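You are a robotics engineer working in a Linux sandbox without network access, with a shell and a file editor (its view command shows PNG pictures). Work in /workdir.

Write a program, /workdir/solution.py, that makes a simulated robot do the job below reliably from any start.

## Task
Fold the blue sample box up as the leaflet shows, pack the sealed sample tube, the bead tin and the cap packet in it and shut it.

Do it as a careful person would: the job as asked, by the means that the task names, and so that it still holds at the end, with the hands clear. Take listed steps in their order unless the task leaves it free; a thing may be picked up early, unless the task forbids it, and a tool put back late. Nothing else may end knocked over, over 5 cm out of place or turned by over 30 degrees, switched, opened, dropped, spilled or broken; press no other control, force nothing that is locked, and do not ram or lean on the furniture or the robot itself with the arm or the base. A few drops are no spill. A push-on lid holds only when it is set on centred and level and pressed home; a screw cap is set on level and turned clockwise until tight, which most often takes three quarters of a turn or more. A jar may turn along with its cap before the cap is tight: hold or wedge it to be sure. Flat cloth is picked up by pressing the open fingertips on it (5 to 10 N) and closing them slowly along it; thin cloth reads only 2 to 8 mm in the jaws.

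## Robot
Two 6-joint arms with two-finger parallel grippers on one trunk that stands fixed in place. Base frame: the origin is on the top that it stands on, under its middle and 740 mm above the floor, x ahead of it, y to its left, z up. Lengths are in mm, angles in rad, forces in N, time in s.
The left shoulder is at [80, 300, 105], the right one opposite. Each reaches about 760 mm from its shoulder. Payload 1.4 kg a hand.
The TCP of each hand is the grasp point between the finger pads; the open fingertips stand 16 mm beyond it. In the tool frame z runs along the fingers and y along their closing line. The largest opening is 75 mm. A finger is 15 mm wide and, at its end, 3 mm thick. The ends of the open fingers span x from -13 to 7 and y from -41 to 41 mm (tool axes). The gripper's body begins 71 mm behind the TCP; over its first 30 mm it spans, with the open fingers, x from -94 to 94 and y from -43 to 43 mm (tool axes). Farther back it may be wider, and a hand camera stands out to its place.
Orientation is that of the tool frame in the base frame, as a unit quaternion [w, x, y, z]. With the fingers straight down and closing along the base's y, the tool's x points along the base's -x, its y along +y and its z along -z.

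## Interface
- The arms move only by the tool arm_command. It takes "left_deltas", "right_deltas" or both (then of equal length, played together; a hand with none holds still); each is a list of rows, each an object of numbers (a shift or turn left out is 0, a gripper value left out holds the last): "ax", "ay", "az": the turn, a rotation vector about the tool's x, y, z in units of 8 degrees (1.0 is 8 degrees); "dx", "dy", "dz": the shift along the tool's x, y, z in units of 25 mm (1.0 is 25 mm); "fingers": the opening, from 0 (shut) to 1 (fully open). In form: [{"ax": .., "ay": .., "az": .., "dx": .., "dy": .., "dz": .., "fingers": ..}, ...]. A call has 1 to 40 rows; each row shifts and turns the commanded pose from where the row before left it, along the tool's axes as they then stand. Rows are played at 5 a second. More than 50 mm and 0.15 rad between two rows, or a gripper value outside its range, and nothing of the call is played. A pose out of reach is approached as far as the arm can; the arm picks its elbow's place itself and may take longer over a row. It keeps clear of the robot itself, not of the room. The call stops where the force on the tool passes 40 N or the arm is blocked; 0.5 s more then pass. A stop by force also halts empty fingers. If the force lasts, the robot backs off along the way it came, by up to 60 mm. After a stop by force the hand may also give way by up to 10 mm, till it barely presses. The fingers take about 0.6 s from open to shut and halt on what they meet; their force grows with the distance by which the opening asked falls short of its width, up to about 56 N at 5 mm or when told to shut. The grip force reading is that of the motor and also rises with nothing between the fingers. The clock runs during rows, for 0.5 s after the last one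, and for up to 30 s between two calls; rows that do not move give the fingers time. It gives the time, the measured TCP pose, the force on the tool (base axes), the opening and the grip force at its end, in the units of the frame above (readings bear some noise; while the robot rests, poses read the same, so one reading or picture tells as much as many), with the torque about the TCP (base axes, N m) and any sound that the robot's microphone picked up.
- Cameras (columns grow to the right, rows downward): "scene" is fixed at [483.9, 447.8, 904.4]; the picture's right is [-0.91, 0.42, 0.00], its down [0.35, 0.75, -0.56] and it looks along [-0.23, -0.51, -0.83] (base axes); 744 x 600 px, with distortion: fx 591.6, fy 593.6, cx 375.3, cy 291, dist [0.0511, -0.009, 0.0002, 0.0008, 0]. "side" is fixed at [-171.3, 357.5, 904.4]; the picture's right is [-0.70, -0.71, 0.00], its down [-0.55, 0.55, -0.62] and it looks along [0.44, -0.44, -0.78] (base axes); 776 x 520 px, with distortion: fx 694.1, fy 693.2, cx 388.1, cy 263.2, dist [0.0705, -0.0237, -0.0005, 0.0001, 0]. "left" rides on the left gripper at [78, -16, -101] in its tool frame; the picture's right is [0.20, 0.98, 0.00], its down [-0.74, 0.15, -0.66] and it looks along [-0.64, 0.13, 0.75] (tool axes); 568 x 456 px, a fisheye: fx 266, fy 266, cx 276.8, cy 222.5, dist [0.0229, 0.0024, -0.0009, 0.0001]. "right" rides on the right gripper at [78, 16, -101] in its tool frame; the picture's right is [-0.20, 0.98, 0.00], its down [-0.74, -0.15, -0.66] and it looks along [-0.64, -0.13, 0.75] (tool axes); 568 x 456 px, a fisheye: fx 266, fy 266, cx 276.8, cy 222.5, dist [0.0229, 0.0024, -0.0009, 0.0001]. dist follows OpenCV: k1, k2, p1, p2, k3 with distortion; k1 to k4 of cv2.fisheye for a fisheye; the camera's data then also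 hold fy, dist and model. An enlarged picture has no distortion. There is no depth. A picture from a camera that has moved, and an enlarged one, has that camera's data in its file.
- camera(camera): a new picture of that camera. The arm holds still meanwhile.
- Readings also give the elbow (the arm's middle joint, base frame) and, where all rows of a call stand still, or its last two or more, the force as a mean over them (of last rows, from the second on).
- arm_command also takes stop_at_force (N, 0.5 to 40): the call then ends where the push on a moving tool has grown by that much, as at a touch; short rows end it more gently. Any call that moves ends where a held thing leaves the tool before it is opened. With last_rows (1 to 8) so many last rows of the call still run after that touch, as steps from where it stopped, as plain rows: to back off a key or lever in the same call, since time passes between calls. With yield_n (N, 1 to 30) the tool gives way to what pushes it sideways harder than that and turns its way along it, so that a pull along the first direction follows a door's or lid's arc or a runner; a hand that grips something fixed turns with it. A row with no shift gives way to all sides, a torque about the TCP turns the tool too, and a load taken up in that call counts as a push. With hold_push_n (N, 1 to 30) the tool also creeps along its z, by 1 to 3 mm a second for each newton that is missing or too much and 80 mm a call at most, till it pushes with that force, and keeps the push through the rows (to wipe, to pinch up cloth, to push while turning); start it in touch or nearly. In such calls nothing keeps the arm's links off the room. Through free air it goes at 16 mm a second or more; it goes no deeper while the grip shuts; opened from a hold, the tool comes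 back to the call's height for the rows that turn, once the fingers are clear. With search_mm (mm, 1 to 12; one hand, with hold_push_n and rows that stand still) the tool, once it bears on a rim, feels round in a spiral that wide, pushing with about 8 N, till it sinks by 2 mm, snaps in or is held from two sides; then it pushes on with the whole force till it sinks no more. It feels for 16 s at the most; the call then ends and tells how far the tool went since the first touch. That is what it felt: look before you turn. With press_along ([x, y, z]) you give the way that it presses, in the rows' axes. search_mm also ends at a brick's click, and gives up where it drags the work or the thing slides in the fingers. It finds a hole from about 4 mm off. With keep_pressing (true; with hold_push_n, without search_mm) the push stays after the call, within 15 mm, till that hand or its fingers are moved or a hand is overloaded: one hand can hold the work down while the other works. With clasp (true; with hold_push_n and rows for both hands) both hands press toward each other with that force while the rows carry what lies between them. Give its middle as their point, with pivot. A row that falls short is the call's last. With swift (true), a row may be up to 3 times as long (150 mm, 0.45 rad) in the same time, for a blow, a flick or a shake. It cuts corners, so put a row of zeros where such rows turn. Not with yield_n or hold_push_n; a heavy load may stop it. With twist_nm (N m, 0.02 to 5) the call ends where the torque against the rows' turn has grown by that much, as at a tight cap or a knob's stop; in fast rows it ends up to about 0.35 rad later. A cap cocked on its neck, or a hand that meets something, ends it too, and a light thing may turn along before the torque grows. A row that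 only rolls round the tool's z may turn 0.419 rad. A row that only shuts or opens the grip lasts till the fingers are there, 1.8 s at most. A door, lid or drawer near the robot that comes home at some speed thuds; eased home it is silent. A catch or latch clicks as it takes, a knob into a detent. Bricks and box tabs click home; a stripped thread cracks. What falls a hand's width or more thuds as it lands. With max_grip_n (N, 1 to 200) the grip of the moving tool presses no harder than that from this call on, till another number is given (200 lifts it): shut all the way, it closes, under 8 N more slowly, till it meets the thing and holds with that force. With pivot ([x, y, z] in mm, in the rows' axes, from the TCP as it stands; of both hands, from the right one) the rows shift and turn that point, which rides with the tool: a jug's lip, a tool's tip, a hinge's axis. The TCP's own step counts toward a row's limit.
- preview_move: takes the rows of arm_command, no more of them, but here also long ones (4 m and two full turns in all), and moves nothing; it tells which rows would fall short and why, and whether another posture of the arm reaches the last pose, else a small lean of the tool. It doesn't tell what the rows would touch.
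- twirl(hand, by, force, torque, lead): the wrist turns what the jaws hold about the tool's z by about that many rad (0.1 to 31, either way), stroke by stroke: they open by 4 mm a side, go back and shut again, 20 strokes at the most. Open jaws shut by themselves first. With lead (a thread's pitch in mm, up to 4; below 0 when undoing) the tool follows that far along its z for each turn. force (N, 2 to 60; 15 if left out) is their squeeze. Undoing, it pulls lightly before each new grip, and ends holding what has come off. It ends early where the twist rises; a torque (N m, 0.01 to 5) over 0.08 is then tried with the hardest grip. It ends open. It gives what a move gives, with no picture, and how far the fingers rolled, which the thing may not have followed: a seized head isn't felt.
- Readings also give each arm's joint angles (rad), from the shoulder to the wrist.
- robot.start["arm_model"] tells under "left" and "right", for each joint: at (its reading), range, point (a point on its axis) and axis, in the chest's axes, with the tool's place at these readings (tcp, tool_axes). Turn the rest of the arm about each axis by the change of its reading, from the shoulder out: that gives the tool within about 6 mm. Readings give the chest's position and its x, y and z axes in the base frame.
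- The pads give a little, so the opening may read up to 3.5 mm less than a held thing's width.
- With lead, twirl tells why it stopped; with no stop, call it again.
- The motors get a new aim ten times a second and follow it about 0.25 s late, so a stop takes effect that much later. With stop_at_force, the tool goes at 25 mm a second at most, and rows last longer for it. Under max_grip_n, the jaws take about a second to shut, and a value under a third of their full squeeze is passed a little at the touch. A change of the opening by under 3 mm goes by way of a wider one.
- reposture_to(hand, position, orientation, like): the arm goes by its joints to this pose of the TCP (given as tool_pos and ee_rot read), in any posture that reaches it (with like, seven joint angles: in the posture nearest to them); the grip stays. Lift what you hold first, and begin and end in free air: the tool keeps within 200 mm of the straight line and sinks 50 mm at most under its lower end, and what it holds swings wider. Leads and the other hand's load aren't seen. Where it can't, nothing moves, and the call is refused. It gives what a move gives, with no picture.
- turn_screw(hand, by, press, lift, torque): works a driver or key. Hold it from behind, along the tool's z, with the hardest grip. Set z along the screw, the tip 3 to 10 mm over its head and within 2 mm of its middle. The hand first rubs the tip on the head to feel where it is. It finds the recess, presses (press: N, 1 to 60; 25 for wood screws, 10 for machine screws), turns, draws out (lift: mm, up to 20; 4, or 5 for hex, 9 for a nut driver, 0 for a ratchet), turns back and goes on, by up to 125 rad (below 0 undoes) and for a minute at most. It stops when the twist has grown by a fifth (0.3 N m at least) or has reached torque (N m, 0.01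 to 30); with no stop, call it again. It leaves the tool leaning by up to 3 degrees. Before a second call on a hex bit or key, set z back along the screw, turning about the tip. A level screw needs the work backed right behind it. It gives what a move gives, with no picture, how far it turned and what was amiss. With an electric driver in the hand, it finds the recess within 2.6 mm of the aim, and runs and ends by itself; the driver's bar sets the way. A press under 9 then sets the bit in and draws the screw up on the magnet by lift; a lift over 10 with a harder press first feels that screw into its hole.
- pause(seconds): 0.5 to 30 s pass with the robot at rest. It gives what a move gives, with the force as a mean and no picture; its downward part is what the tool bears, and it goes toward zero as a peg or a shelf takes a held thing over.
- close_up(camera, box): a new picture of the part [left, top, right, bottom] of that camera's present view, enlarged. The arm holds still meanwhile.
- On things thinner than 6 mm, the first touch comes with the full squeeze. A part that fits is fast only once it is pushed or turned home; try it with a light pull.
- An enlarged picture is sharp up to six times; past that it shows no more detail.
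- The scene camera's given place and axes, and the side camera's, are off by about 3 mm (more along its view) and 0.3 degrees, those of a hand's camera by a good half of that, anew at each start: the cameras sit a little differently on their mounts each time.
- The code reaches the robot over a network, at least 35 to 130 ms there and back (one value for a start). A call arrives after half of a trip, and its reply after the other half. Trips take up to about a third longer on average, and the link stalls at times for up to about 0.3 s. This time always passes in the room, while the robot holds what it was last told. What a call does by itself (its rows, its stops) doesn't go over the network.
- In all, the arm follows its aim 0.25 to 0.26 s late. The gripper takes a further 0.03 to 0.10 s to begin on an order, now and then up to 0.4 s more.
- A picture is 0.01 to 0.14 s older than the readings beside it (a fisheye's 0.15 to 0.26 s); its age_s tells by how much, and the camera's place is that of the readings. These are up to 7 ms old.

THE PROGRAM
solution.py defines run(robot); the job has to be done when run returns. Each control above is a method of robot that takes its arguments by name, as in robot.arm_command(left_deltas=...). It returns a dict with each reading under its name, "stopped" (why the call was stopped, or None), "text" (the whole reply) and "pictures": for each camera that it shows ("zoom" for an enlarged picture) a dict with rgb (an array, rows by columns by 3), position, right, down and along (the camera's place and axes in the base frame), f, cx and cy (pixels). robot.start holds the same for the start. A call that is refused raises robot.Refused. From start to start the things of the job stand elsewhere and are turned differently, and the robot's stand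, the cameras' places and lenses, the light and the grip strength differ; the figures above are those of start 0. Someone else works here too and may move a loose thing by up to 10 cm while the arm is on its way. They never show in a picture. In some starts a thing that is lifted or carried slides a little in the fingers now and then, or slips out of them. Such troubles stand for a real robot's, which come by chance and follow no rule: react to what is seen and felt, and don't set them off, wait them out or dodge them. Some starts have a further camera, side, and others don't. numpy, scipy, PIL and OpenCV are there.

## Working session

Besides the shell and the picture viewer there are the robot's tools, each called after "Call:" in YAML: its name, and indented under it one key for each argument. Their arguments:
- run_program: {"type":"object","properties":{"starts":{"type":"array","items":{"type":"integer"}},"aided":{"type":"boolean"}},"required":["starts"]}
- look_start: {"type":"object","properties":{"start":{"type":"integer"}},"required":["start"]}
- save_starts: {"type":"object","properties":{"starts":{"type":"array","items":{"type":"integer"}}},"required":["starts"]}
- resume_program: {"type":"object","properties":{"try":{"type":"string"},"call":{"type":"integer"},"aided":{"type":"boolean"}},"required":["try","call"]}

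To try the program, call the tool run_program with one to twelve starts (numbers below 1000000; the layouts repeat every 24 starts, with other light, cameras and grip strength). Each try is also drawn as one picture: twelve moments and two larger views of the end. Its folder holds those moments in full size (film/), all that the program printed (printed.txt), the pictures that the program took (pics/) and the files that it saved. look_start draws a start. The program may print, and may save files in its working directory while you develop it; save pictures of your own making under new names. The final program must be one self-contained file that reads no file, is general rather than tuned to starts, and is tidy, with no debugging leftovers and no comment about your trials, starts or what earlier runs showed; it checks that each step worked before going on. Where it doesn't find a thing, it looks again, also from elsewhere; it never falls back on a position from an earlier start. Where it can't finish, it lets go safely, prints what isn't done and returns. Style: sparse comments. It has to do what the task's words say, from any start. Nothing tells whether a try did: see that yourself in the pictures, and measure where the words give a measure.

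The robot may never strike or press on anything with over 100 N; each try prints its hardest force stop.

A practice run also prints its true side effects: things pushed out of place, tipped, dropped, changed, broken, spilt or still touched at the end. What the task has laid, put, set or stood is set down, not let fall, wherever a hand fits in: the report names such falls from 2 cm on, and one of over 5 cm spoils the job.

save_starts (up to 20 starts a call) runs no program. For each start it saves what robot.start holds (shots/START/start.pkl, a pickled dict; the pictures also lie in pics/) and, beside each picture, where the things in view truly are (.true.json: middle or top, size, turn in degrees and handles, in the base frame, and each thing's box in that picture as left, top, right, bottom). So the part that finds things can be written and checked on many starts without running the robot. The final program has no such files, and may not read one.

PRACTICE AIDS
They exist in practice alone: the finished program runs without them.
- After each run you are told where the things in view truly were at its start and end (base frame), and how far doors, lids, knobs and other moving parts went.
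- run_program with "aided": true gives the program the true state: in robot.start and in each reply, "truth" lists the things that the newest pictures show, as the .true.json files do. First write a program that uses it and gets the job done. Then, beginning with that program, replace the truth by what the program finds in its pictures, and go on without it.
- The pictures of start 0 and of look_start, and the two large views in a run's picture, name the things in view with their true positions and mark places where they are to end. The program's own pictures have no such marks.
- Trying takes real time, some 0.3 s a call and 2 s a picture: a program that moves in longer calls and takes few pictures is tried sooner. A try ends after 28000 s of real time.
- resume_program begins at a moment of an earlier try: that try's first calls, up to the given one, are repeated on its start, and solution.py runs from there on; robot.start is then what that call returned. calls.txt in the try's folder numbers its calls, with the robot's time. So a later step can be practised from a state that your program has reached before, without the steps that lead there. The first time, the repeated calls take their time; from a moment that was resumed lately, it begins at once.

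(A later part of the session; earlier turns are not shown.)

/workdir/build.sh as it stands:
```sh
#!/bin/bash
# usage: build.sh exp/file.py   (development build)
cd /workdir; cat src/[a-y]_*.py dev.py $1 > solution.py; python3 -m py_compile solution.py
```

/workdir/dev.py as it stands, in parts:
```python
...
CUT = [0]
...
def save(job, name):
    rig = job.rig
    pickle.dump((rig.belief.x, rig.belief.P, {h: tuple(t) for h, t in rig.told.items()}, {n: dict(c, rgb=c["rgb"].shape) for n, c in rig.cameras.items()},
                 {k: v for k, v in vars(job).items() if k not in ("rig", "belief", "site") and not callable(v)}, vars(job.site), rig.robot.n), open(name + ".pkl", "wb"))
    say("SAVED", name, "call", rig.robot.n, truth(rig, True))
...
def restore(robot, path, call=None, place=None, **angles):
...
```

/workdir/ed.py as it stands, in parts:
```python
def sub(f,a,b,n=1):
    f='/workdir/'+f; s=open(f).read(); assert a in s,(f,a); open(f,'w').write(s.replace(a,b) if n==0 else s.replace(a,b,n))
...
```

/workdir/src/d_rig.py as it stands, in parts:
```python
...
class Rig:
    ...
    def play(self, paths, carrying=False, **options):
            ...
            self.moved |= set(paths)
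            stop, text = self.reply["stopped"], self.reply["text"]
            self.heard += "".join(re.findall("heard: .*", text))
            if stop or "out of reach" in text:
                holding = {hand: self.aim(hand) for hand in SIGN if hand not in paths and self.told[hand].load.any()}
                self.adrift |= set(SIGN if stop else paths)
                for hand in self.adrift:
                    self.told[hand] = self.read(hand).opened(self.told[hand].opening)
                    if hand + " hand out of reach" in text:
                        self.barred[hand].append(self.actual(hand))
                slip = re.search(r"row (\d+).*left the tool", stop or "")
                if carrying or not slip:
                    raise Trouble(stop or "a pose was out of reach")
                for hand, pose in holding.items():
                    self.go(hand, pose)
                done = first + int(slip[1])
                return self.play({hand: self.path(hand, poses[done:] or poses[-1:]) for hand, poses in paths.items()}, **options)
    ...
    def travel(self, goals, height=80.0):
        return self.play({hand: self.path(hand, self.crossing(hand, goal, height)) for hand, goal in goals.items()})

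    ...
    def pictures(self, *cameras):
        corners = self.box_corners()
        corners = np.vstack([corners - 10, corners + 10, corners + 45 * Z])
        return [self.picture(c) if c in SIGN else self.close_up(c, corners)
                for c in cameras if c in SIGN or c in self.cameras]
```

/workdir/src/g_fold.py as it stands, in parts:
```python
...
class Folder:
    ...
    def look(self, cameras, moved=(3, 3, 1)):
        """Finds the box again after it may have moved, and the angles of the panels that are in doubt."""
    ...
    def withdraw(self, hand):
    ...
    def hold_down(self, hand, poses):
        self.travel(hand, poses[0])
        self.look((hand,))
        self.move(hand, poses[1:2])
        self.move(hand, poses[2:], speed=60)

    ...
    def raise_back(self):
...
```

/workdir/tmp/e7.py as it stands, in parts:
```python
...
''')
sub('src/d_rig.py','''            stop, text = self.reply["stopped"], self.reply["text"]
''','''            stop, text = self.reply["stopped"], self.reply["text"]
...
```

```bash
cd /workdir && cat src/e_site.py src/f_strokes.py dev.py
```

```text
# ---------------------------------------------------------------- where to put the box

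def greenness(rgb):
    r, g, b = np.moveaxis(rgb.astype(np.float32), -1, 0)
    return (g > 1.12 * r + 3) & (g > 1.04 * b + 2)


class Site:
    """The room on the table: the green board and cloth are in the way, and so is what lies far ahead."""
    CORNER, STEP = vec(-300, -700), 4.0

    def __init__(self, views, farthest):
        grid = table_grid((self.CORNER[0], 700), (self.CORNER[1], 700), 10, self.STEP)
        green = np.zeros(grid.shape[:2], np.uint8)
        for pic, eye, axes in views:
            steep = np.linalg.norm(grid[..., :2] - eye[:2], axis=-1) < 1.8 * eye[2]
            green |= cv2.morphologyEx((greenness(seen_from_above(pic, eye, axes, grid)) & steep).astype(np.uint8),
                                      cv2.MORPH_OPEN, np.ones((3, 3), np.uint8))
        self.clearance = cv2.distanceTransform(1 - green, cv2.DIST_L2, 5) * self.STEP
        self.farthest = max(400.0, farthest)

    def crowding(self, places, folds):
        """For each place, by how many millimetres the box comes too near to something."""
        frames = panel_frames((0, 0, 0), folds)
        outline = np.array([frames[NAMES[n]][0] @ p + frames[NAMES[n]][1] for n, p in zip(EDGE_PANEL[::5], EDGE_POINT[::5])])
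        c, s = cosd(places[:, 2:]), sind(places[:, 2:])
        x = places[:, :1] + c * outline[:, 0] - s * outline[:, 1]
        y = places[:, 1:2] + s * outline[:, 0] + c * outline[:, 1]
        room = map_coordinates(self.clearance, [(y - self.CORNER[1]) / self.STEP, (x - self.CORNER[0]) / self.STEP],
                               order=1, mode="nearest")
        posts = np.min([np.hypot(x - post[0], y - post[1]) for post in (*FOOT.values(), (0, 0))], axis=0)
        return (np.maximum(20 - room, 0).max(1) + np.where(outline[:, 2] > 6, np.maximum(70 - posts, 0), 0).max(1)
                + 0.15 * np.maximum(x - self.farthest, 0).max(1) + 0.15 * np.maximum(np.abs(y) - 440, 0).max(1))

    def routes(self, start, goal, folds):
        """Ways from one place to another, each with how crowded it is."""
        swing = wrap(goal[2] - start[2])
        share = np.linspace(0, 1, 13)[:, None]
        for turned in [swing] + [swing - 360 * np.sign(swing)] * int(abs(swing) > 140):
            line = start + share * vec(*(goal - start)[:2], turned)
            for bulge in [vec(x, y, 0) for x in (0, -35, 35) for y in (0, -35, 35)]:
                route = line + np.sin(np.pi * share) * bulge
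                yield route, self.crowding(route, folds).mean() + np.abs(bulge).sum() / 100


# ---------------------------------------------------------------- strokes, as poses in the box's frame

INNER, OUTER, MIDDLE = 1, -1, 0
LENGTH = {"side": 42.3, "wing": 34.3, "flap": 32.5, "rim": 46.8, "front": 44.7}
PRESS = 20.0
SIDES = ("side+", "side-")
WINGS = ("wing+", "wing-")


class Crease:
    """A section through a crease: u runs from it into the parent panel, which lies flat, and z up.

    A tilt above zero points the fingers the way of u. The inner finger is the one over the parent.
    """

    def __init__(self, name, at, flip, lean=0):
        _, pivot, axis, _ = PANELS[name]
        self.name, self.along, self.u = name, flip * axis, np.cross(axis, Z)
        self.origin = vec(*pivot, 0) + at * self.along + 186 * Y * name.startswith("wing")
        self.length, self.press, self.lean = LENGTH.get(name.rstrip("+-")), PRESS, lean

    def pose(self, u, z, tilt, opening, finger=INNER, force=(0, 0)):
        at = self.origin + u * self.u + z * Z
        closing = cosd(tilt) * self.u + sind(tilt) * Z
        R = tool(sind(tilt) * self.u - cosd(tilt) * Z, self.along)
        pose = Pose(at - finger * closing * opening / 2 - 5 * abs(sind(self.lean)) * R[:, 2], R @ turn(Y, self.lean), opening)
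        return pose.pushing(force[0] * self.u + force[1] * Z, at)

    def edge(self, angle):
        return vec(-self.length * cosd(angle) - CARD / 2 * sind(angle),
                   CARD / 2 + self.length * sind(angle) - CARD / 2 * cosd(angle))

    def stance(self, rest, overhang=0):
        """Where the inner finger stands so that the open outer one clears the panel's edge."""
        return min(FULL - 6 + self.edge(rest)[0] - overhang, 32 if self.name == "rim" else self.length + 3)

    def tilt(self, pose):
        return np.degrees(np.arcsin(pose.R[:, 2] @ self.u))

    def land(self, u):
        return [self.pose(u, 14, 2.6, FULL), self.pose(u, 4, 2.6, FULL), self.pose(u, CARD, 2.6, FULL, force=(0, -18))]

    def lever(self, u, rest, peak):
        """The fingers squeeze the panel's edge toward the parent and lever it up, so that it does not slide on them."""
        poses, depth = [], self.edge(rest)[1] + 0.3
        for angle in np.arange(rest, min(peak, 100), 3):
            du, dz = vec(u, CARD) - self.edge(angle)
            tilt = np.degrees(np.arctan2(dz, du) + np.arcsin(depth / np.hypot(du, dz)))
            pose = self.pose(u, CARD, tilt, du * cosd(tilt) + dz * sind(tilt) - 2, force=(0, tilt / 6 - self.press))
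            if angle + tilt < 46 or not poses:
                poses[:] = [poses[0] + [pose] if poses else [pose] * 4]
            elif len(poses) == 1 or len(poses[-1]) == 3:
                poses.append([pose])
            else:
                poses[-1].append(pose)
            if tilt < -31.5:
                break
        return poses

    def carry(self, u, first, first_tilt, peak):
        """The outer finger pushes the raised panel over and presses it toward the parent."""
        poses = []
        for angle in np.linspace(first, peak, 2 + int((peak - first) / 6)):
            du, dz = vec(u, CARD) - self.edge(angle)
            tilt = np.degrees(np.arctan2(dz + 0.45 * self.length * sind(angle), du - 0.45 * self.length * cosd(angle)))
            tilt = max(tilt, -33, first_tilt - 0.62 * (angle - first))
            if angle + tilt < 90:
                opening = du * cosd(tilt) + dz * sind(tilt)
            else:
                opening = (u * sind(angle) + CARD / 2 * (1 + cosd(angle))) / sind(angle + tilt)
            more = np.clip((angle - 95) / 45, 0, 1) * vec(6, -8) * (1 if self.name in SIDES else 0.5)
            poses.append(self.pose(u, CARD, tilt, opening - 2, force=more - (0, self.press)))
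        return poses

    def leave(self, u, last):
        tilt = self.tilt(last)
        return [last.pushing(-12 * Z), last.pushing(-10 * Z),
                self.pose(u, CARD, tilt, max(last.opening + 10, 45), force=(0, -9)),
                self.pose(u, CARD, tilt * 0.7, FULL, force=(0, -9)), self.pose(u, 4, tilt * 0.6, FULL),
                self.pose(u, 12, tilt / 2, FULL), self.pose(u, 55, 0, FULL)]


def from_end(end, lean):
    """Axes of a hand that leans in over the front (-1) or back (1) end of the box, its camera outward."""
    return tool((0, -end * sind(lean), -cosd(lean)), end * Y)


def holding_down(y, lean, opening):
    R = from_end(np.sign(y), lean)
    low = vec(0, y, CARD + 6 * sind(lean))
    return [Pose(low - 55 * R[:, 2], R, opening), Pose(low + 10 * Z, R, opening), Pose(low + 1.5 * Z, R, opening),
            Pose(low, R, opening).pushing(-PRESS * Z)]


def ear_sweep(frames, name, lean, first, peak=144):
    """One fingertip goes round the ear's crease and pushes the ear before it, low down, where the side gives least."""
    end, side = np.sign(PANELS[name][1][1]), int(name[-1] + "1")
    R, height, radius, opening = from_end(end, lean), 12.0, 34 if end > 0 else 38, 36
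    finger = np.array([(x, 0, -h) for h in range(0, 45, 2) for x in (6, -5 - h)]) @ R.T
    finger = np.vstack([finger, finger + side * X * (2 - 0.21 * finger @ R[:, 2:])])
    side_R, side_t = frames[PANELS[name][0]]
    poses = []
    for angle in np.linspace(first, peak, 2 + int((peak - first) / 9)):
        F = side_R @ turn(PANELS[name][2], angle)
        inward, along = F[:, 2], end * F[:, 1]
        touch = side_R @ vec(side * (80 + height), end * 65.7, CARD / 2) + side_t + radius * along
        touch = vec(touch[0] - side * np.interp(angle, (0, 25, 55, 100), (0, 14, 12, 0)), touch[1], height)
        depth = np.where(finger[:, 2] < 41 - height, finger @ inward, -99)
        weights = np.exp((depth - depth.max()) / 2.5)
        tip = touch - (depth.max() + CARD / 2) * inward - weights @ (finger @ along) / weights.sum() * along
        y = tip[1] if angle > 15 else end * (70 + radius)
        poses.append(Pose(vec(tip[0] - side * opening / 2, y, height), R, opening))
    return poses


def front_curl(crease, rest):
    """A fingertip gets under the front panels, stands them up, lays the inner wall on the ears and draws it back down.

    That creases the rim alone, and so deeply that it later lies flat on the ears.
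    """
    first = max(0, rest - 16)
    up = [crease.pose(-59 * cosd(a), 2.5 + 59 * sind(a), 42 - a / 10, 45, OUTER, 3 * (a > first) * vec(sind(a), cosd(a)))
          for a in np.linspace(first, 90, 2 + int((90 - first) / 10))]
    start = [up[0].shifted(-44 * crease.u + lift * Z) for lift in (45, 0)]
    up += [crease.pose(u, z, 33, 45, OUTER, force)
           for u, z, force in ((8, 61, (7, -2)), (16, 59, (5, -5)), (20, 54, (3, -7)), (21, 48, (1, -8)), (21, 48, (1, -8)))]
    down = []
    for front, rim in ((80, 92), (70, 96), (60, 99), (50, 103), (40, 109), (30, 116), (20, 124), (12, 132)):
        slope = front + rim
        at = 43.2 * vec(-cosd(front), sind(front)) + 21 * vec(-cosd(slope), sind(slope)) + (-sind(slope), 1.5 - cosd(slope))
        down.append(crease.pose(*at, 33, 45, OUTER, (np.interp(front, (12, 80), (3.5, 1)), -7)))
    away = [crease.pose(u, z, 33, 45, OUTER) for u, z in ((-38, 30), (-55, 36), (-70, 50), (-80, 90))]
    return start, up, down, away


def front_roll(crease, rest):
    """The outer finger gets under the front wall and raises it; the inner one rolls the rest over the ears and home."""
    up = []
    for angle in np.linspace(rest - 10, 92, 2 + int((102 - rest) / 6)):
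        slope = max(angle, 55)
        u, z = crease.edge(angle) + 14 * vec(cosd(slope), -sind(slope))
        up.append(crease.pose(u, max(z, 3), 35, FULL, OUTER, 4.5 * (angle > rest) * vec(sind(slope), cosd(slope))))
    start = [up[0].shifted(-15 * crease.u + lift * Z) for lift in (50, 0)]
    over = [crease.pose(-CARD / 2, z, tilt, opening, OUTER, (5, 0))
            for z, tilt, opening in ((29, 42, FULL), (27, 50, FULL), (26, 50, 62), (26, 46, 54), (27, 36, 49))]
    # the tabs drag on the floor at the last, and jam unless the finger's face pushes the wall's very end
    for u, z, tilt, down in ((37, 46, 25, 5), (37, 40, 20, 6), (36, 34, 14, 7), (35, 28, 9, 6), (33, 22, 5, 4), (31, 16, 2, 2),
                             (30, 10, 0, 0), (29, 6, 0, 0), (25, 5.5, 0, 0), (21, 5.5, 0, 0), (17, 5.5, 0, 0), (12, 5.5, 0, 0)):
        over += [crease.pose(u, z, tilt, (u + CARD / 2) / cosd(tilt), INNER, (3, -down))] * (1 + (z > 20))
    return start, up, over, crease.pose(3.35, 8, 0, 0, MIDDLE)


def along_lid(*angles, last):
    """A point on the back wall, the lid or the flap, in the back crease's section; and the way that its panel faces in."""
    slopes = np.cumsum(angles)
    lengths = vec(*(43, 128)[:len(angles) - 1], last)
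    return vec(-lengths @ cosd(slopes), CARD / 2 + lengths @ sind(slopes)), vec(sind(slopes[-1]), cosd(slopes[-1]))


def back_lift(crease, back, lid, flap):
    """The fingers pinch the flap and swing the lid up by it, and the back wall with it."""
    def held(angle):
        bend = min(flap, 125 - angle - lid)
        return crease.pose(*along_lid(angle, lid, bend, last=12)[0], 90 - angle - lid - bend, 0, MIDDLE)

    up, down = [held(a) for a in np.linspace(back, 94, 16)], [held(a) for a in (85, 76, 67, 58)]
    start = [up[0].shifted(-45 * up[0].R[:, 2]).opened(26), up[0].opened(26)]
    return start, [up[0]] * 3 + up, down + [down[-1].opened(36)] * 2 + [down[-1].shifted(-45 * down[-1].R[:, 2]).opened(36)]


# ---------------------------------------------------------------- development aids
import pickle, time, sys
np.set_printoptions(precision=1, suppress=True, linewidth=200)
OUT = open("out.txt", "a", buffering=1)
def say(*a): print(*a, file=OUT)
SHORT = {"left side":"side-","right side":"side+","left front ear":"fore-","right front ear":"fore+","left back ear":"hind-","right back ear":"hind+","left lid wing":"wing-","right lid wing":"wing+","front wall":"front","wall top":"rim","inner wall":"inner","back wall":"back","lid":"lid","lid flap":"flap"}
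LAST = {}
def truth(rig, every=False):
    s = ""
    for t in rig.reply.get("truth") or []:
        if t["name"] == "blue sample box":
            v = "box %g %g %g z%g t%g " % (*t["centre"][:2], t["yaw"], t["centre"][2], t["tilt"])
            if v != LAST.get("box") or every: s = v + s
            LAST["box"] = v
        n = SHORT.get(t["name"][16:])
        if n and (abs(t["now"] - LAST.get(n, 0)) >= 1.5 or every and abs(t["now"]) > 1.5): s += "%s=%.0f " % (n, t["now"]); LAST[n] = t["now"]
    return s
def angle(rig, name):
    return next((t["now"] for t in rig.reply.get("truth") or [] if SHORT.get(t["name"][16:]) == name), np.nan)
def inbox(rig, p):
    F = rig.belief.frames()["floor"]; return (p - F[1]) @ F[0]
def show(rig, tag, *hands):
    s = "%5.1f #%d %s" % (rig.reply["clock"], rig.robot.n, tag)
    B = rig.belief.frames()["floor"][0]
    for h in hands:
        a, m = rig.actual(h), rig.aim(h)
        s += " |%s %s d%s r%s F%s o%.1f g%.0f" % (h[0], inbox(rig, a.p), (a.p - m.p) @ B, np.degrees(log(a.R @ m.R.T)) @ B, np.round(rig.force(h) @ B).astype(int), a.opening, rig.reply[h + "_finger_force"])
    extra = [l[:150] for l in rig.reply["text"].split("\n") if l and not l.startswith(("left_", "right_", "chest", "clock", "stops so far", "left joints", "right joints"))]
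    say(" ".join(s.split()), truth(rig), extra or "")
def caller():
    f = sys._getframe(2)
    while f.f_code.co_name in ("go", "travel", "play", "move", "<lambda>"): f = f.f_back
    return "%s:%d" % (f.f_code.co_name, f.f_lineno)
_play, _update, _wait = Rig.play, Belief.update, Rig.wait
CUT = [0]
def play(rig, paths, **o):
    RIG[:] = [rig]; n = max(map(len, paths.values())); k = CUT[0] if CUT[0] and min(q.p[2] for p in paths.values() for q in p[-1:]) < 50 else n
    for first in range(0, n, k):
        try: _play(rig, {h: p[first:first + k] or p[-1:] for h, p in paths.items()}, **o)
        finally: show(rig, caller(), *paths)
def wait(rig, s):
    _wait(rig, s); show(rig, "wait")
RIG = []
def update(b, pics, tries=1):
    t0 = time.time(); n = _update(b, pics, tries); err = ""
    if RIG:
        for h in HINGES:
            e = b[h] - angle(RIG[0], h)
            if abs(e) > 2.5: err += " !%s %.0f(%.0f)" % (h, b[h], b[h] - e)
    say("   seen", [p["camera"] for p in pics], sum(n.values()), b["place"], err, "%.1fs" % (time.time() - t0))
    return n
Rig.play, Belief.update, Rig.wait = play, update, wait
def save(job, name):
    rig = job.rig
    pickle.dump((rig.belief.x, rig.belief.P, {h: tuple(t) for h, t in rig.told.items()}, {n: dict(c, rgb=c["rgb"].shape) for n, c in rig.cameras.items()},
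                 {k: v for k, v in vars(job).items() if k not in ("rig", "belief", "site") and not callable(v)}, vars(job.site), rig.robot.n), open(name + ".pkl", "wb"))
    say("SAVED", name, "call", rig.robot.n, truth(rig, True))
class Counted:
    def __init__(self, robot): self.r, self.n, self.start = robot, 0, robot.start
    def __getattr__(self, k):
        f = getattr(self.r, k)
        if k == "Refused": return f
        def g(**a):
            self.n += 1
            return f(**a)
        return g
JOB = globals().get("Job", Folder)
def restore(robot, path, call=None, place=None, **angles):
    x, P, told, cams, extra, site, n = pickle.load(open("/workdir/runs/" + path + ".pkl", "rb"))
    robot = Counted(robot); robot.n = n; robot.start = dict(robot.pause(seconds=0.5), pictures={n: dict(c, rgb=np.zeros(c["rgb"], np.uint8)) for n, c in cams.items()})
    job = JOB(robot); rig = job.rig; rig.belief.x, rig.belief.P, rig.told = x, P, {h: Pose(*t) for h, t in told.items()}
    vars(job).update(extra); job.site = Site.__new__(Site); vars(job.site).update(site)
    RIG[:] = [rig]; truth(rig)
    if call:
        robot.n = call + 1; rig.told = {h: rig.read(h) for h in SIGN}; rig.moved = set(SIGN)
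    if place: rig.belief.assume("place", place, [5, 5, 2])
    for k, v in angles.items(): rig.belief.assume(k.replace("P", "+").replace("M", "-"), v, 1.5)
    return job
def begin(robot):
    job = JOB(Counted(robot)); RIG[:] = [job.rig]
    return job
_withdraw = Folder.withdraw
def withdraw(job, hand):
    say("NOTE withdraw", hand, sys.exc_info()[1] and str(sys.exc_info()[1])[:70]); _withdraw(job, hand)
Folder.withdraw = withdraw
def steps(job, *names):
    for name in names:
        say("=====", name); job.persist(getattr(job, name)); save(job, name)
_station, _scan = Folder.station, Belief.scan
def station(job, plans, squared=False):
    t0 = time.time(); k = _station(job, plans, squared)
    say("station", k if not isinstance(k, Crease) else (k.name, k.origin, k.along, k.lean), "%.1fs" % (time.time() - t0), job.belief["place"], "margin %.2f" % job.reach(job.belief["place"][None], plans[k])[0], "crowd %.0f" % job.site.crowding(job.belief["place"][None], job.belief["folds"])[0])
    return k
def scan(b, pics, name, angles):
    a, score = _scan(b, pics, name, angles); say("   scan", name, "%.0f..%.0f -> %.0f score %.0f" % (angles[0], angles[-1], a, score), "true", angle(RIG[0], name))
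    return a, score
Folder.station, Belief.scan = station, scan
_look, _pictures = Folder.look, Rig.pictures
SHOT = []
def pictures(rig, *cams):
    SHOT[:] = _pictures(rig, *cams); return list(SHOT)
def look(job, cameras, moved=(3, 3, 1)):
    ranges = dict(job.doubt)
    x, P = job.belief.x.copy(), job.belief.P.copy()
    n = _look(job, cameras, moved)
    pics = [{k: cv2.imencode(".png", v)[1] if k == "rgb" else {h: tuple(g) for h, g in v.items()} if k == "grippers" else v for k, v in p.items() if k != "blue"} for p in SHOT]
    pickle.dump((pics, x, P.astype(np.float32), moved, ranges, job.rig.reply.get("truth")), open("look%03d.pkl" % job.rig.robot.n, "wb"))
    return n
Folder.look, Rig.pictures = look, pictures
```

```bash
cd /workdir && cat src/g_fold.py; cat exp/r4.py exp/f1.py; cat ed.py; cat tmp/lib.py
```

```text
# ---------------------------------------------------------------- folding

TRIES = 8


class Folder:
    """Finds the blank, moves it about the table and makes it up into a box."""

    def __init__(self, robot):
        self.rig = Rig(robot)
        self.belief = self.rig.belief
        self.near = self.far = self.site = None
        self.doubt = {}

    def shape(self):
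        return panel_frames((0, 0, 0), self.belief["folds"])

    def move(self, hand, poses, **options):
        return self.rig.go(hand, *self.rig.on_box(*poses), **options)

    def travel(self, hand, pose, height=70.0):
        return self.rig.travel({hand: self.rig.on_box(pose)[0]}, height)

    def park(self, hand):
        rest = Pose(vec(300, 330 * SIGN[hand], 150), DOWN, FULL)
        if np.linalg.norm(self.rig.aim(hand).p - rest.p) > 30:
            self.rig.travel({hand: rest}, 100)

    # ------------------------------------------------------------ seeing

    def survey(self):
        rig, belief = self.rig, self.belief
        pics = [dict(pic, camera=name, grippers={h: rig.read(h) for h in SIGN})
                for name, pic in rig.robot.start["pictures"].items()]
        fixed = [pic for pic in pics if pic["camera"] not in SIGN]
        place, match = find_blank([belief.view(pic) for pic in fixed])
        belief.assume("place", place, [12, 12, 3])
        for pic in fixed:
            belief.update([pic], 4)
        self.near, self.far = ("left", "right") if belief["place"][1] > 0 else ("right", "left")
        for hand in (self.far, self.near):
            pics += self.calibrate(hand)
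            if hand == self.far:
                self.park(hand)
        self.site = Site([belief.view(pic) for pic in pics], rig.box_corners()[:, 0].max())

    def calibrate(self, hand):
        """Looks at the blank from several postures, which tells how the arm and its camera are off."""
        middle = vec(max(self.belief["place"][0], 250), self.belief["place"][1], 0)
        out = unit((middle - FOOT[hand]) * (1, 1, 0))
        distance = np.linalg.norm((middle - FOOT[hand])[:2])
        spare = max(0, distance - 400)
        pics = []
        for back, forward, sideways, roll, height in ((0, 0, 0, 0, 100), (30, 20, 25, 45, 80), (30, 10, -25, -45, 80),
                                                      (0, 5, 0, 0, 60)):
            R = turn(np.cross(out, Z), forward + min(spare / 5, 20)) @ turn(out, sideways) @ turn(Z, roll) @ tool(-Z, -out)
            with suppress(Trouble):
                self.rig.go(hand, Pose(middle + height * Z - min(back + spare / 3, distance - 225) * out, R, FULL))
            pics.append(self.rig.picture(hand))
            self.belief.update(pics[-1:], 5)
        return pics

    def look(self, cameras, moved=(3, 3, 1)):
        """Finds the box again after it may have moved, and the angles of the panels that are in doubt."""
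        belief = self.belief
        pics = self.rig.pictures(*cameras)
        for name, span in self.doubt.items():
            belief.assume(name, np.mean(span), 0.01)
        x, P = belief.x.copy(), belief.P.copy()
        for spread, tries in ((moved, 2), ((12, 12, 4), 6), ((30, 30, 10), 12)):
            belief.loosen("place", spread)
            seen = belief.update(pics, tries)
            if sum(seen.values())[1]:
                break
        else:
            raise Trouble("the box is not to be seen")
        if self.doubt:
            found = {name: belief.scan(pics, name, np.arange(low, high + 2, 2.0)) for name, (low, high) in self.doubt.items()}
            x[belief.at["place"]] = belief["place"]
            belief.x, belief.P, self.doubt = x, P, {}
            belief.loosen("place", moved)
            for name, (angle, _) in found.items():
                belief.assume(name, angle, 2)
            seen = belief.update(pics, 3)
        return seen

    def withdraw(self, hand):
        rig = self.rig
        for _ in range(3):
            now = rig.actual(hand)
            if now.p[2] > 60 and hand not in rig.adrift:
                return
            rig.told[hand] = rig.told[hand].opened(now.opening)
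            loose = rig.aim(hand)._replace(load=np.zeros(6), opening=min(FULL, now.opening + 20))
            with suppress(Trouble):
                rig.go(hand, loose.shifted(-6 * loose.R[:, 2]), loose.shifted(max(20, 75 - now.p[2]) * Z), speed=100, max_grip_n=200)

    def persist(self, step):
        """Does a step; where it goes wrong, lets go, looks again and goes on from what it sees."""
        for left in range(3, -1, -1):
            try:
                return step()
            except Trouble:
                if not left:
                    raise
                for hand in (self.far, self.near):
                    self.withdraw(hand)
                self.look((self.near, self.far, "scene", "side"), (10, 10, 4))

    # ------------------------------------------------------------ moving the box

    def reach(self, places, plan):
        """For each place of the box, how easily the hands reach the plan's poses, which are given in the box's frame."""
        turns = Rotation.from_rotvec(np.radians(places[:, 2:]) * Z).as_matrix()
        worst = np.full(len(places), np.inf)
        for hand, poses in plan.items():
            p = np.einsum("nij,kj->nki", turns, np.array([pose.p for pose in poses])) + (places * (1, 1, 0))[:, None]
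            worst = np.minimum(worst, self.rig.ease(hand, p, turns[:, None] @ np.array([pose.R for pose in poses])).min(1))
        return worst

    def station(self, plans, squared=False):
        """Brings the box to where one of the plans can be played, and returns its key; the first are liked best.

        A squared box lies with its lid away from the far arm, as the work of two hands needs it.
        """
        upright, rank = 90 - 90 * SIGN[self.near], np.linspace(0, 1, len(plans))
        for _ in range(5):
            here, folds = self.belief["place"].copy(), self.belief["folds"]
            flat = max(self.belief[side] for side in SIDES) < 60
            if flat:
                places = [here + (x, y, 0) for x in range(-90, 181, 15) for y in range(-120, 121, 15)]
            else:
                places = [(x, y * SIGN[self.near], upright + a) for x in range(220, 351, 13) for y in range(70, 281, 14)
                          for a in range(-45, 46, 15)]
            places = np.array([here, *places])
            askew = np.abs(wrap(places[:, 2] - upright))
            costs = (self.site.crowding(places, folds) / 6 + np.linalg.norm(places[:, :2] - here[:2], axis=1) / 150
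                     + np.abs(wrap(places[:, 2] - here[2])) / 150 + np.maximum(places[:, 0] - 330, 0) / 10)
            if not flat:
                costs += askew / 60 + np.abs(places[:, 0] - 300) / 100 + squared * np.maximum(askew - 18, 0) / 4
                costs += np.abs(np.abs(places[:, 1]) - 150) / 100
            costs[0] -= 2.5
            chosen = np.union1d([0], np.argsort(costs)[:700])
            margins = np.array([self.reach(places[chosen], plan) for plan in plans.values()])
            totals = costs[chosen] + 60 * np.maximum(0.07 - margins, 0) - 5 * np.minimum(margins, 0.25) + rank[:, None] / 2
            k, best = np.unravel_index(totals.argmin(), totals.shape)
            if chosen[best] == 0:
                break
            (self.drag if flat else self.carry)(places[chosen[best]])
        margins = np.array([self.reach(self.belief["place"][None], plan)[0] for plan in plans.values()])
        if margins.max() < -0.02:
            raise Trouble("no place was found where the hands reach the box")
        return list(plans)[np.argmax(np.minimum(margins, 0.12) + margins / 20 - rank / 30)]

    def drag(self, goal):
        """Slides the flat blank under both fingertips."""
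        here = self.belief["place"].copy()
        route = np.linspace(here, goal, 4)
        hand = self.near
        spots = [Pose(vec(x, y, CARD), tool(-Z, vec(cosd(a), sind(a), 0)), FULL)
                 for x in (-35, 0, 35) for y in (-70, -20, 30, 80, 130) for a in range(0, 360, 45)]
        spot = max(spots, key=lambda s: min(self.reach(route, {hand: [s]}).min(), 0.25) - np.linalg.norm(s.p - 45 * Y) / 1000)
        self.travel(hand, spot.shifted(30 * Z))
        first = self.rig.on_box(spot)[0]
        shift = vec(*(goal - here)[:2], 0)
        self.rig.go(hand, first.shifted(3 * Z), first.pushing(-7 * Z), speed=70)
        self.rig.go(hand, first.shifted(shift).pushing(-7 * Z + 2.5 * unit(shift)), first.shifted(shift + 3 * Z),
                    first.shifted(shift + 60 * Z), speed=90)
        self.belief.assume("place", goal, [10, 10, 4])
        self.look((hand, "scene", "side"))

    def grips(self):
        """Ways to pinch a standing wall from above."""
        for side in SIDES:
            if self.belief[side] > 60:
                for flip in (1, -1):
                    for y in (-12, 8, 25):
                        yield Pose(vec(int(side[-1] + "1") * 81.5, y * flip, 22), tool(-Z, flip * Y), 0)
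        if self.belief["inner"] > 80:
            for flip in (1, -1):
                yield Pose(vec(10 * flip, -65.6, 22), tool(-Z, flip * X), 0)

    def carry(self, goal):
        """Pinches a wall and slides the box toward the goal, as far as the arm can follow."""
        hand, best = self.near, None
        self.park(self.far)
        grips = list(self.grips())
        for route, crowding in self.site.routes(self.belief["place"].copy(), goal, self.belief["folds"]):
            for grip in grips:
                margins = np.minimum.accumulate(self.reach(route, {hand: [grip, grip.shifted(35 * Z)]}))
                count = int((margins > 0.03).sum())
                merit = count - crowding + 4 * min(margins[max(count - 1, 0)], 0.3)
                if count > 1 and (best is None or merit > best[0]):
                    best = merit, route[:count], grip
        if best is None:
            raise Trouble("the box cannot be taken hold of")
        _, route, grip = best
        self.travel(hand, grip.shifted(40 * Z).opened(48))
        self.look((hand,))
        self.move(hand, [grip.opened(48), grip.opened(30), grip.opened(14), grip, grip, grip], speed=120)
        held = [grip.placed(turn(Z, place[2]), vec(*place[:2], 0.5))
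                for place in route + np.linspace(self.belief["place"] - route[0], 0, len(route))]
        loose = held[-1].opened(48)
        self.rig.go(hand, *held, held[-1], held[-1], loose, loose, loose.shifted(45 * Z), speed=120)
        self.belief.assume("place", route[-1], [4, 4, 2])
        self.look((hand, "scene"))

    # ------------------------------------------------------------ the folds

    def stance(self, crease):
        rest = self.belief[crease.name]
        hook = LENGTH["rim"] * max(0, cosd(rest + self.belief["rim"])) if crease.name == "front" else 0
        return crease.stance(rest, hook)

    def stances(self, name, spots):
        plans = {}
        for at in spots:
            for flip in (1, -1):
                crease = Crease(name, at, flip)
                u = self.stance(crease)
                plans[name, at, flip] = {self.near: [crease.pose(u, 55, 0, FULL), crease.land(u)[1],
                                                     crease.pose(u, CARD, -33, 55), crease.pose(u, CARD, -33, 15)]}
        return plans

    def raise_panel(self, names, spots, wanted, peak):
        """Bends the panels, stroke by stroke, till they rest at the wanted angle."""
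        hand = self.near
        while left := [name for name in names if self.belief[name] < wanted]:
            self.park(self.far)
            crease = Crease(*self.station({key: plan for name in left for key, plan in self.stances(name, spots).items()}))
            self.travel(hand, crease.pose(self.stance(crease), 55, 0, FULL))
            self.look((hand,))
            for _ in range(TRIES):
                if self.belief[crease.name] >= wanted:
                    break
                self.stroke(hand, crease, peak)
                self.look((hand, "scene"), (4, 4, 1.5))
            else:
                raise Trouble(f"the panel {crease.name} does not stay up")

    def stroke(self, hand, crease, peak):
        """Bends a panel from its rest as far toward the peak as one grip allows."""
        rig, rest, u = self.rig, self.belief[crease.name], self.stance(crease)
        above, *down = crease.land(u)
        self.move(hand, [above])
        self.move(hand, down, speed=60)
        crease.press = np.clip(18 + 26 - rig.force(hand)[2], 12, 30)
        self.doubt[crease.name] = rest - 6, np.interp(rest, (10, 25, 42), (44, 84, 0.62 * peak + 8))
        if rest < 42:
            for poses in crease.lever(u, rest, peak):
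                self.move(hand, [pose.opened(0) for pose in poses], max_grip_n=12 if rest < 5 else 9)
                if rig.read(hand).opening < poses[-1].opening - 9:
                    break
            rig.told[hand] = rig.told[hand].opened(poses[-1].opening + 3)
        else:
            poses = crease.carry(u, rest + 3, 2.6, peak)
            self.move(hand, poses, max_grip_n=200)
        if rig.read(hand).opening > poses[-1].opening - 12 or rest > 15:
            rig.wait(3)
        self.move(hand, crease.leave(u, poses[-1].opened(rig.told[hand].opening)), speed=120, max_grip_n=200)

    def raise_sides(self):
        self.raise_panel(SIDES, (0, -20, 20, -40, 40), 80.5, 156)

    def hold_down(self, hand, poses):
        self.travel(hand, poses[0])
        self.look((hand,))
        self.move(hand, poses[1:2])
        self.move(hand, poses[2:], speed=60)

    def let_go(self, hand, poses):
        self.move(hand, poses[-2::-1], speed=150)

    def turn_ears(self):
        for ears, end, hand, holder in (("hind", 1, self.near, self.far), ("fore", -1, self.far, self.near)):
            hold = holding_down(-100 * end, 25, FULL)
            lean = self.station({lean: {holder: [hold[0], hold[2]],
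                                        hand: [pose for tag in "+-" for pose in ear_sweep(self.shape(), ears + tag, lean, -14)[::4]]}
                                 for lean in (36, 27)}, squared=True)
            self.travel(hand, holding_down(100 * end, lean, 36)[0].shifted(25 * Z))
            self.hold_down(holder, hold)
            for tag in "+-":
                self.turn_ear(hand, ears + tag, lean)
            self.let_go(holder, hold)

    def turn_ear(self, hand, name, lean):
        for _ in range(4):
            rest = self.belief[name]
            if rest > 62:
                return
            self.move(hand, [ear_sweep(self.shape(), name, lean, rest - 14)[0].shifted(45 * Z)])
            self.look((hand,), (2, 2, 1))
            self.doubt[name] = rest - 5, 110
            self.move(hand, ear_sweep(self.shape(), name, lean, rest - 14), speed=100)
            self.rig.wait(3)
            back = ear_sweep(self.shape(), name, lean, 62)[::-2]
            self.move(hand, back + [back[-1].shifted(48 * Z)], speed=120)
            self.belief.loosen(PANELS[name][0], 3)
            self.look((hand,), (2, 2, 1))
        raise Trouble(f"the ear {name} does not stay in")

    def curl_front(self):
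        hand, hold = self.far, holding_down(25, 42, 30)
        for _ in range(3):
            if self.belief["rim"] + self.belief["inner"] > 64:
                return
            if self.belief["front"] + self.belief["rim"] / 2 < 4:
                self.raise_panel(["rim"], (15,), 7, 42)
            plans, rest = {}, self.belief["front"]
            for crease in (Crease("front", at, flip) for at in (9, 35, -20) for flip in (1, -1)):
                start, up, *_ = front_curl(crease, rest)
                plans[crease] = {self.near: [hold[0], hold[2]], hand: [*start, up[-1]]}
            start, up, down, away = front_curl(self.station(plans, squared=True), rest)
            self.hold_down(self.near, hold)
            self.travel(hand, start[0], 90)
            self.look((hand,))
            self.doubt = {"front": (0, 60), "rim": (0, 100)}
            self.move(hand, start, speed=100)
            self.move(hand, up, speed=90)
            self.move(hand, down, speed=45)
            self.rig.wait(3)
            self.move(hand, away, speed=120)
            self.look((hand, self.near, "scene"))
            self.let_go(self.near, hold)
        raise Trouble("the rim does not stay bent")

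    def roll_front(self):
        hand, hold, plans, rest = self.far, holding_down(25, 42, 30), {}, self.belief["front"]
        for crease in (Crease("front", 9, flip, lean) for lean in (0, 15, -15) for flip in (1, -1)):
            start, up, over, pinch = front_roll(crease, rest)
            plans[crease] = {self.near: [hold[0], hold[2]], hand: [*start, up[-1], over[2], pinch, pinch.shifted(50 * Z)]}
        start, up, over, pinch = front_roll(self.station(plans, squared=True), rest)
        self.hold_down(self.near, hold)
        self.travel(hand, start[0], 110)
        self.look((hand,))
        self.move(hand, start, speed=100)
        self.move(hand, up, speed=70)
        self.rig.heard = ""
        self.move(hand, over, speed=60)
        # the tabs drop into their slots as the pinch eases
        for opening in (9.2, 8.4, 10, 9.2):
            if "click" not in self.rig.heard:
                self.move(hand, [pinch.opened(5)] * 2 + [pinch] * 3 + [pinch.opened(opening)] * 5)
        self.move(hand, [pinch.opened(30)] * 2 + [pinch.opened(60)] * 2 + [pinch.opened(60).shifted(55 * Z)], speed=90)
        self.let_go(self.near, hold)
        for name in ("front", "rim", "inner", "fore+", "fore-", *SIDES):
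            self.belief.assume(name, 90, 0.7)

    def raise_wings(self):
        self.raise_panel(WINGS, (0, 10), 83, 155)

    def raise_flap(self):
        self.raise_panel(["flap"], (0, -20, 20), 54, 104)

    def raise_back(self):
        hand, hold = self.near, holding_down(-15, 30, 30)
        for _ in range(3):
            angles = [self.belief[name] for name in ("back", "lid", "flap")]
            if angles[0] > 42:
                return
            plans = {}
            for crease in (Crease("back", 0, flip, lean) for lean in (0, 20, -20) for flip in (1, -1)):
                start, up, away = back_lift(crease, *angles)
                plans[crease] = {self.far: [hold[0], hold[2]], hand: [start[0], *up[3::5], away[-1]]}
            start, up, away = back_lift(self.station(plans, squared=True), *angles)
            self.hold_down(self.far, hold)
            self.travel(hand, start[0], 90)
            self.look((hand,))
            self.doubt = {"back": (0, 70), "flap": (30, 70)}
            self.belief.loosen("lid", 3)
            self.move(hand, start, speed=100)
            self.move(hand, up, speed=110)
            self.rig.wait(3)
            self.move(hand, away, speed=150)
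            self.let_go(self.far, hold)
            self.look((self.far, "scene", "side"))
        raise Trouble("the back wall does not stay up")
TRIES = 6
def run(robot):
    job = restore(robot, "052_start13/roll_front", rim=82, inner=97)
    steps(job, "raise_wings", "raise_flap")
    CUT[0] = 0
    steps(job, "raise_back")
    job.rig.pictures("scene", "left", "right")
TRIES = 7
def run(robot):
    job = begin(robot)
    steps(job, "survey", "raise_sides", "turn_ears", "crease_front")
    CUT[0] = 5
    job.roll_front(); save(job, "roll_front")
    CUT[0] = 0
    if angle(job.rig, "front") > 80:
        steps(job, "raise_wings")
    job.rig.pictures("scene", "left", "right")
def sub(f,a,b,n=1):
    f='/workdir/'+f; s=open(f).read(); assert a in s,(f,a); open(f,'w').write(s.replace(a,b) if n==0 else s.replace(a,b,n))
def swap(f,first,nxt,new):
    """replace from marker `first` up to marker `nxt` (None = end of file)"""
    f='/workdir/'+f; s=open(f).read(); a=s.index(first); b=s.index(nxt,a+1) if nxt else len(s); open(f,'w').write(s[:a]+new+s[b:])
import glob
exec("".join(open(f).read() for f in sorted(glob.glob('/workdir/src/[a-y]_*.py'))))
import pickle, re, json, time
np.set_printoptions(precision=2, suppress=True, linewidth=200)
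```

```bash
cd /workdir && tail -25 runs/053_start13/out.txt | cut -c1-400; ls runs/053_start13
```

```text
   seen ['right'] [138  79] [ 317.8 -124.3  184.5]  0.2s
571.5 #318 carry:1157 |r [-83.5 25.2 22. ] d[-2. 0.2 0. ] r[ 0. 0.1 -0.3] F[-1 0 3] o2.2 g59 box 317 -123 -176 z2 t0  
576.3 #319 carry:1161 |r [-64.4 39. 65.4] d[-1.7 1.3 -2.1] r[ 0.1 -0.1 -0.3] F[1 0 0] o48.2 g0 box 298 -151 -165 z2 t0 side-=91  
   seen ['right', 'scene'] [283 171] [ 300.6 -152.7  194.6]  0.6s
station ('back', array([ 0., 69.,  0.]), array([1., 0., 0.]), -20) 30.3s [ 300.6 -152.7  194.6] margin 0.09 crowd 5
582.1 #322 hold_down:1223 |l [ -69.6 -121.6 80.8] d[0. 0. 0.] r[0. 0. 0.] F[ 0 -7 0] o35.6 g0  ['left hand out of reach, approached as far as the arm can: row 20 (row 20: the arm would meet the other arm; short by 17.0 mm and 0.052 rad)']
NOTE withdraw left a pose was out of reach
583.2 #323 withdraw:1053 |l [ -65.1 -123.2 87.2] d[0. 0. 0.] r[0. 0. 0.] F[ 1 -2 -1] o55.8 g0  ['left hand out of reach, approached as far as the arm can: row 2 (row 2: the arm would meet the other arm; short by 9.0 mm and 0.0 rad)', 'the left forearm leant on something, up to 8 N']
584.2 #324 withdraw:1053 |l [ -63.8 -124.8 107.5] d[0. 0. 0.] r[0. 0. 0.] F[ 0 -2 -1] o74.9 g0  ['the left forearm leant on something, up to 11 N']
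NOTE withdraw right a pose was out of reach
   seen ['right', 'left', 'scene', 'side'] [712 407] [ 301.3 -152.5  194.7]  0.7s
station ('back', array([ 0., 69.,  0.]), array([1., 0., 0.]), -20) 0.1s [ 301.3 -152.5  194.7] margin 0.09 crowd 5
586.4 #329 hold_down:1223 |l [ -64.4 -126.9 109.6] d[0. 0. 0.] r[0. 0. 0.] F[ 0 -1 0] o59.8 g0  ['left hand out of reach, approached as far as the arm can: row 2 (row 2: the arm would meet the other arm; short by 36.0 mm and 0.087 rad)', 'the left forearm leant on something, up to 8 N']
NOTE withdraw left a pose was out of reach
587.4 #330 withdraw:1053 |l [ -66.6 -123.7 132.3] d[0. 0. 0.] r[0. 0. 0.] F[ 0 -1 -1] o74.9 g0  ['the left forearm leant on something, up to 14 N']
NOTE withdraw right a pose was out of reach
   seen ['right', 'left', 'scene', 'side'] [740 417] [ 301.2 -152.5  194.7]  0.8s
station ('back', array([ 0., 69.,  0.]), array([1., 0., 0.]), -20) 0.1s [ 301.2 -152.5  194.7] margin 0.09 crowd 5
590.2 #335 hold_down:1223 |l [ -66.8 -120.4 132.2] d[0. 0. 0.] r[0. 0. 0.] F[ 0 -2 -1] o63.7 g0  ['left hand out of reach, approached as far as the arm can: row 2 (row 2: the arm would meet the other arm; short by 27.0 mm and 0.052 rad)', 'the left forearm leant on something, up to 8 N']
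NOTE withdraw left a pose was out of reach
591.2 #336 withdraw:1053 |l [ -67.2 -111.6 153.5] d[0. 0. 0.] r[0. 0. 0.] F[ 0 -3 -1] o74.9 g0  ['the left forearm leant on something, up to 8 N']
NOTE withdraw right a pose was out of reach
   seen ['right', 'left', 'scene', 'side'] [743 434] [ 301.2 -152.5  194.7]  0.7s
station ('back', array([ 0., 69.,  0.]), array([1., 0., 0.]), -20) 0.1s [ 301.2 -152.5  194.7] margin 0.09 crowd 5
594.0 #341 hold_down:1223 |l [ -66.5 -104.1 152.3] d[0. 0. 0.] r[0. 0. 0.] F[-1 0 1] o63.7 g0  ['left hand out of reach, approached as far as the arm can: row 2 (row 2: the arm would meet the other arm; short by 24.0 mm and 0.035 rad)', 'the left forearm leant on something, up to 5 N']
calls.txt
film
film.png
look224.pkl
look230.pkl
look238.pkl
look246.pkl
look253.pkl
look260.pkl
look262.pkl
look266.pkl
look268.pkl
look274.pkl
look281.pkl
look292.pkl
look294.pkl
look301.pkl
look308.pkl
look315.pkl
look317.pkl
look321.pkl
look328.pkl
look334.pkl
look340.pkl
out.txt
pics
printed.txt
raise_flap.pkl
raise_wings.pkl
solution.py
```

```bash
cd /workdir && python3 - <<'E'
from ed import *
sub('src/d_rig.py','''if hand + " hand out of reach" in text:''','''if hand + " hand out of reach" in text and "other arm" not in text:''')
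sub('src/g_fold.py','''            self.hold_down(self.far, hold)
            self.travel(hand, start[0], 90)
''','''            self.travel(hand, start[0], 90)
            self.hold_down(self.far, hold)
''')
sub('src/g_fold.py','''                for hand in (self.far, self.near):
                    self.withdraw(hand)
                self.look((self.near, self.far, "scene", "side"), (10, 10, 4))
''','''                for hand in (self.far, self.near):
                    self.withdraw(hand)
                self.look((self.near, self.far, "scene", "side"), (10, 10, 4))
''')
E
cat > exp/r5.py <<'E'
TRIES = 6
def run(robot):
    job = restore(robot, "053_start13/raise_flap")
    CUT[0] = 4
    job.raise_back(); save(job, "raise_back")
    job.rig.pictures("scene", "left", "right")
E
./build.sh exp/r5.py
```

```text
(no output)
```

Call:
resume_program:
  try: "053_start13"
  call: 315
  aided: true

```text
start 13: the program crashed; ended at 602 s after 21 calls; force stops 1, the hardest at 53 N; side effects: sample box is still touched; sample box flap is still touched; picture: runs/054_start13/film.png
truly, at the start (base frame, mm): blue sample box middle [197.0, -170.0, 2.0], turned 104.0 degrees; sealed sample tube middle [194.0, 58.0, 21.0], turned -166.0 degrees; blue sample box inside top [195.0, -171.0, 3.0], turned 104.0 degrees; bead tin middle [213.0, 160.0, 18.0], turned -166.0 degrees; cap packet middle [131.0, 140.0, 18.0], turned -162.0 degrees; blue sample box left front ear middle [312.0, -248.0, 2.0], turned to -0.0 degrees (shut 90.0, open 0.0); blue sample box inner wall middle [333.0, -137.0, 2.0], turned to 0.0 degrees (shut 90.0, open 0.0); blue sample box left side middle [222.0, -270.0, 2.0], turned to 0.0 degrees (shut 90.0, open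 0.0); blue sample box wall top middle [309.0, -142.0, 2.0], turned to -0.0 degrees (shut 90.0, open 0.0); blue sample box front wall middle [285.0, -148.0, 2.0], turned to -0.0 degrees (shut 90.0, open 0.0); blue sample box left back ear middle [134.0, -292.0, 2.0], turned to 0.0 degrees (shut 90.0, open 0.0); blue sample box right front ear middle [262.0, -48.0, 2.0], turned to -0.0 degrees (shut 90.0, open 0.0); sample board middle [182.0, 106.0, 7.0], turned -166.0 degrees; blue sample box back wall middle [109.0, -192.0, 2.0], turned to -0.0 degrees (shut 90.0, open 0.0); blue sample box right side middle [172.0, -70.0, 2.0], turned to 0.0 degrees (shut 90.0, open 0.0); green wiping cloth middle [242.0, -618.0, 19.0], its own corners [[267.0, -687.0, 1.0], [330.0, -607.0, 19.0], [292.0, -580.0, 19.0], [179.0, -700.0, 1.0]], 28% lying open
truly, at the end (base frame, mm): blue sample box middle [299.0, -155.0, 12.0], turned -166.0 degrees; sealed sample tube middle [194.0, 58.0, 21.0], turned -166.0 degrees; blue sample box inside top [299.0, -157.0, 14.0], turned -166.0 degrees; bead tin middle [213.0, 160.0, 18.0], turned -166.0 degrees; cap packet middle [131.0, 140.0, 18.0], turned -162.0 degrees; blue sample box lid flap middle [323.0, -251.0, 198.0], turned to 51.0 degrees (shut 90.0, open 0.0); blue sample box inner wall middle [283.0, -92.0, 25.0], turned to 96.2 degrees (shut 90.0, open 0.0); blue sample box front wall middle [281.0, -86.0, 23.0], turned to 89.3 degrees (shut 90.0, open 0.0); blue sample box wall top middle [281.0, -85.0, 45.0], turned to 82.8 degrees (shut 90.0, open 0.0); blue sample box right side middle [219.0, -172.0, 33.0], turned to 88.5 degrees (shut 90.0, open 0.0); blue sample box lid middle [324.0, -253.0, 122.0], turned to 25.1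 degrees (shut 90.0, open 0.0); blue sample box left side middle [378.0, -132.0, 33.0], turned to 88.5 degrees (shut 90.0, open 0.0); blue sample box right back ear middle [259.0, -231.0, 44.0], turned to 85.2 degrees (shut 90.0, open 0.0); blue sample box back wall middle [319.0, -233.0, 41.0], turned to 47.8 degrees (shut 90.0, open 0.0); blue sample box right lid wing middle [245.0, -257.0, 127.0], turned to 87.5 degrees (shut 90.0, open 0.0); blue sample box left back ear middle [371.0, -202.0, 44.0], turned to 85.1 degrees (shut 90.0, open 0.0)
truly, parts that move: blue sample box left front ear turns from 90 (shut) to 0 (open) degrees: -0 at the start, -0 to 89.6 on the way, 89.6 at the end; blue sample box inner wall turns from 90 (shut) to 0 (open) degrees: 0 at the start, 0 to 96.6 on the way, 96.2 at the end; blue sample box left side turns from 90 (shut) to 0 (open) degrees: 0 at the start, 0 to 90.7 on the way, 88.5 at the end; blue sample box wall top turns from 90 (shut) to 0 (open) degrees: -0 at the start, -0 to 82.8 on the way, 82.8 at the end; blue sample box front wall turns from 90 (shut) to 0 (open) degrees: -0 at the start, -0 to 89.4 on the way, 89.3 at the end; blue sample box left back ear turns from 90 (shut) to 0 (open) degrees: 0 at the start, 0 to 85.1 on the way, 85.1 at the end; blue sample box right front ear turns from 90 (shut) to 0 (open) degrees: -0 at the start, -0 to 89.5 on the way, 89.5 at the end; blue sample box back wall turns from 90 (shut) to 0 (open) degrees: -0 at the start, -0.2 to 47.8 on the way, 47.8 at the end
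Traceback (most recent call last):
  File "solution.py", line 1450, in run
    job.raise_back(); save(job, "raise_back")
    ~~~~~~~~~~~~~~^^
  File "solution.py", line 1329, in raise_back
    self.move(hand, up, speed=110)
    ~~~~~~~~~^^^^^^^^^^^^^^^^^^^^^
  File "solution.py", line 976, in move
    return self.rig.go(hand, *self.rig.on_box(*poses), **options)
           ~~~~~~~~~~~^^^^^^^^^^^^^^^^^^^^^^^^^^^^^^^^^^^^^^^^^^^
  File "solution.py", line 693, in go
    return self.play({hand: self.path(hand, goals, speed)}, **options)
           ~~~~~~~~~^^^^^^^^^^^^^^^^^^^^^^^^^^^^^^^^^^^^^^^^^^^^^^^^^^
  File "solution.py", line 1375, in play
    try: _play(rig, {h: p[first:first + k] or p[-1:] for h, p in paths.items()}, **o)
         ~~~~~^^^^^^^^^^^^^^^^^^^^^^^^^^^^^^^^^^^^^^^^^^^^^^^^^^^^^^^^^^^^^^^^^^^^^^^
  File "solution.py", line 680, in play
    raise Trouble(stop or "a pose was out of reach")
<run_path>.Trouble: stopped in row 19 (left hand): the force on the tool passed its limit at 53 N (the readings are from after the stop) (forearm on the other arm); the commanded pose is now the measured one
```

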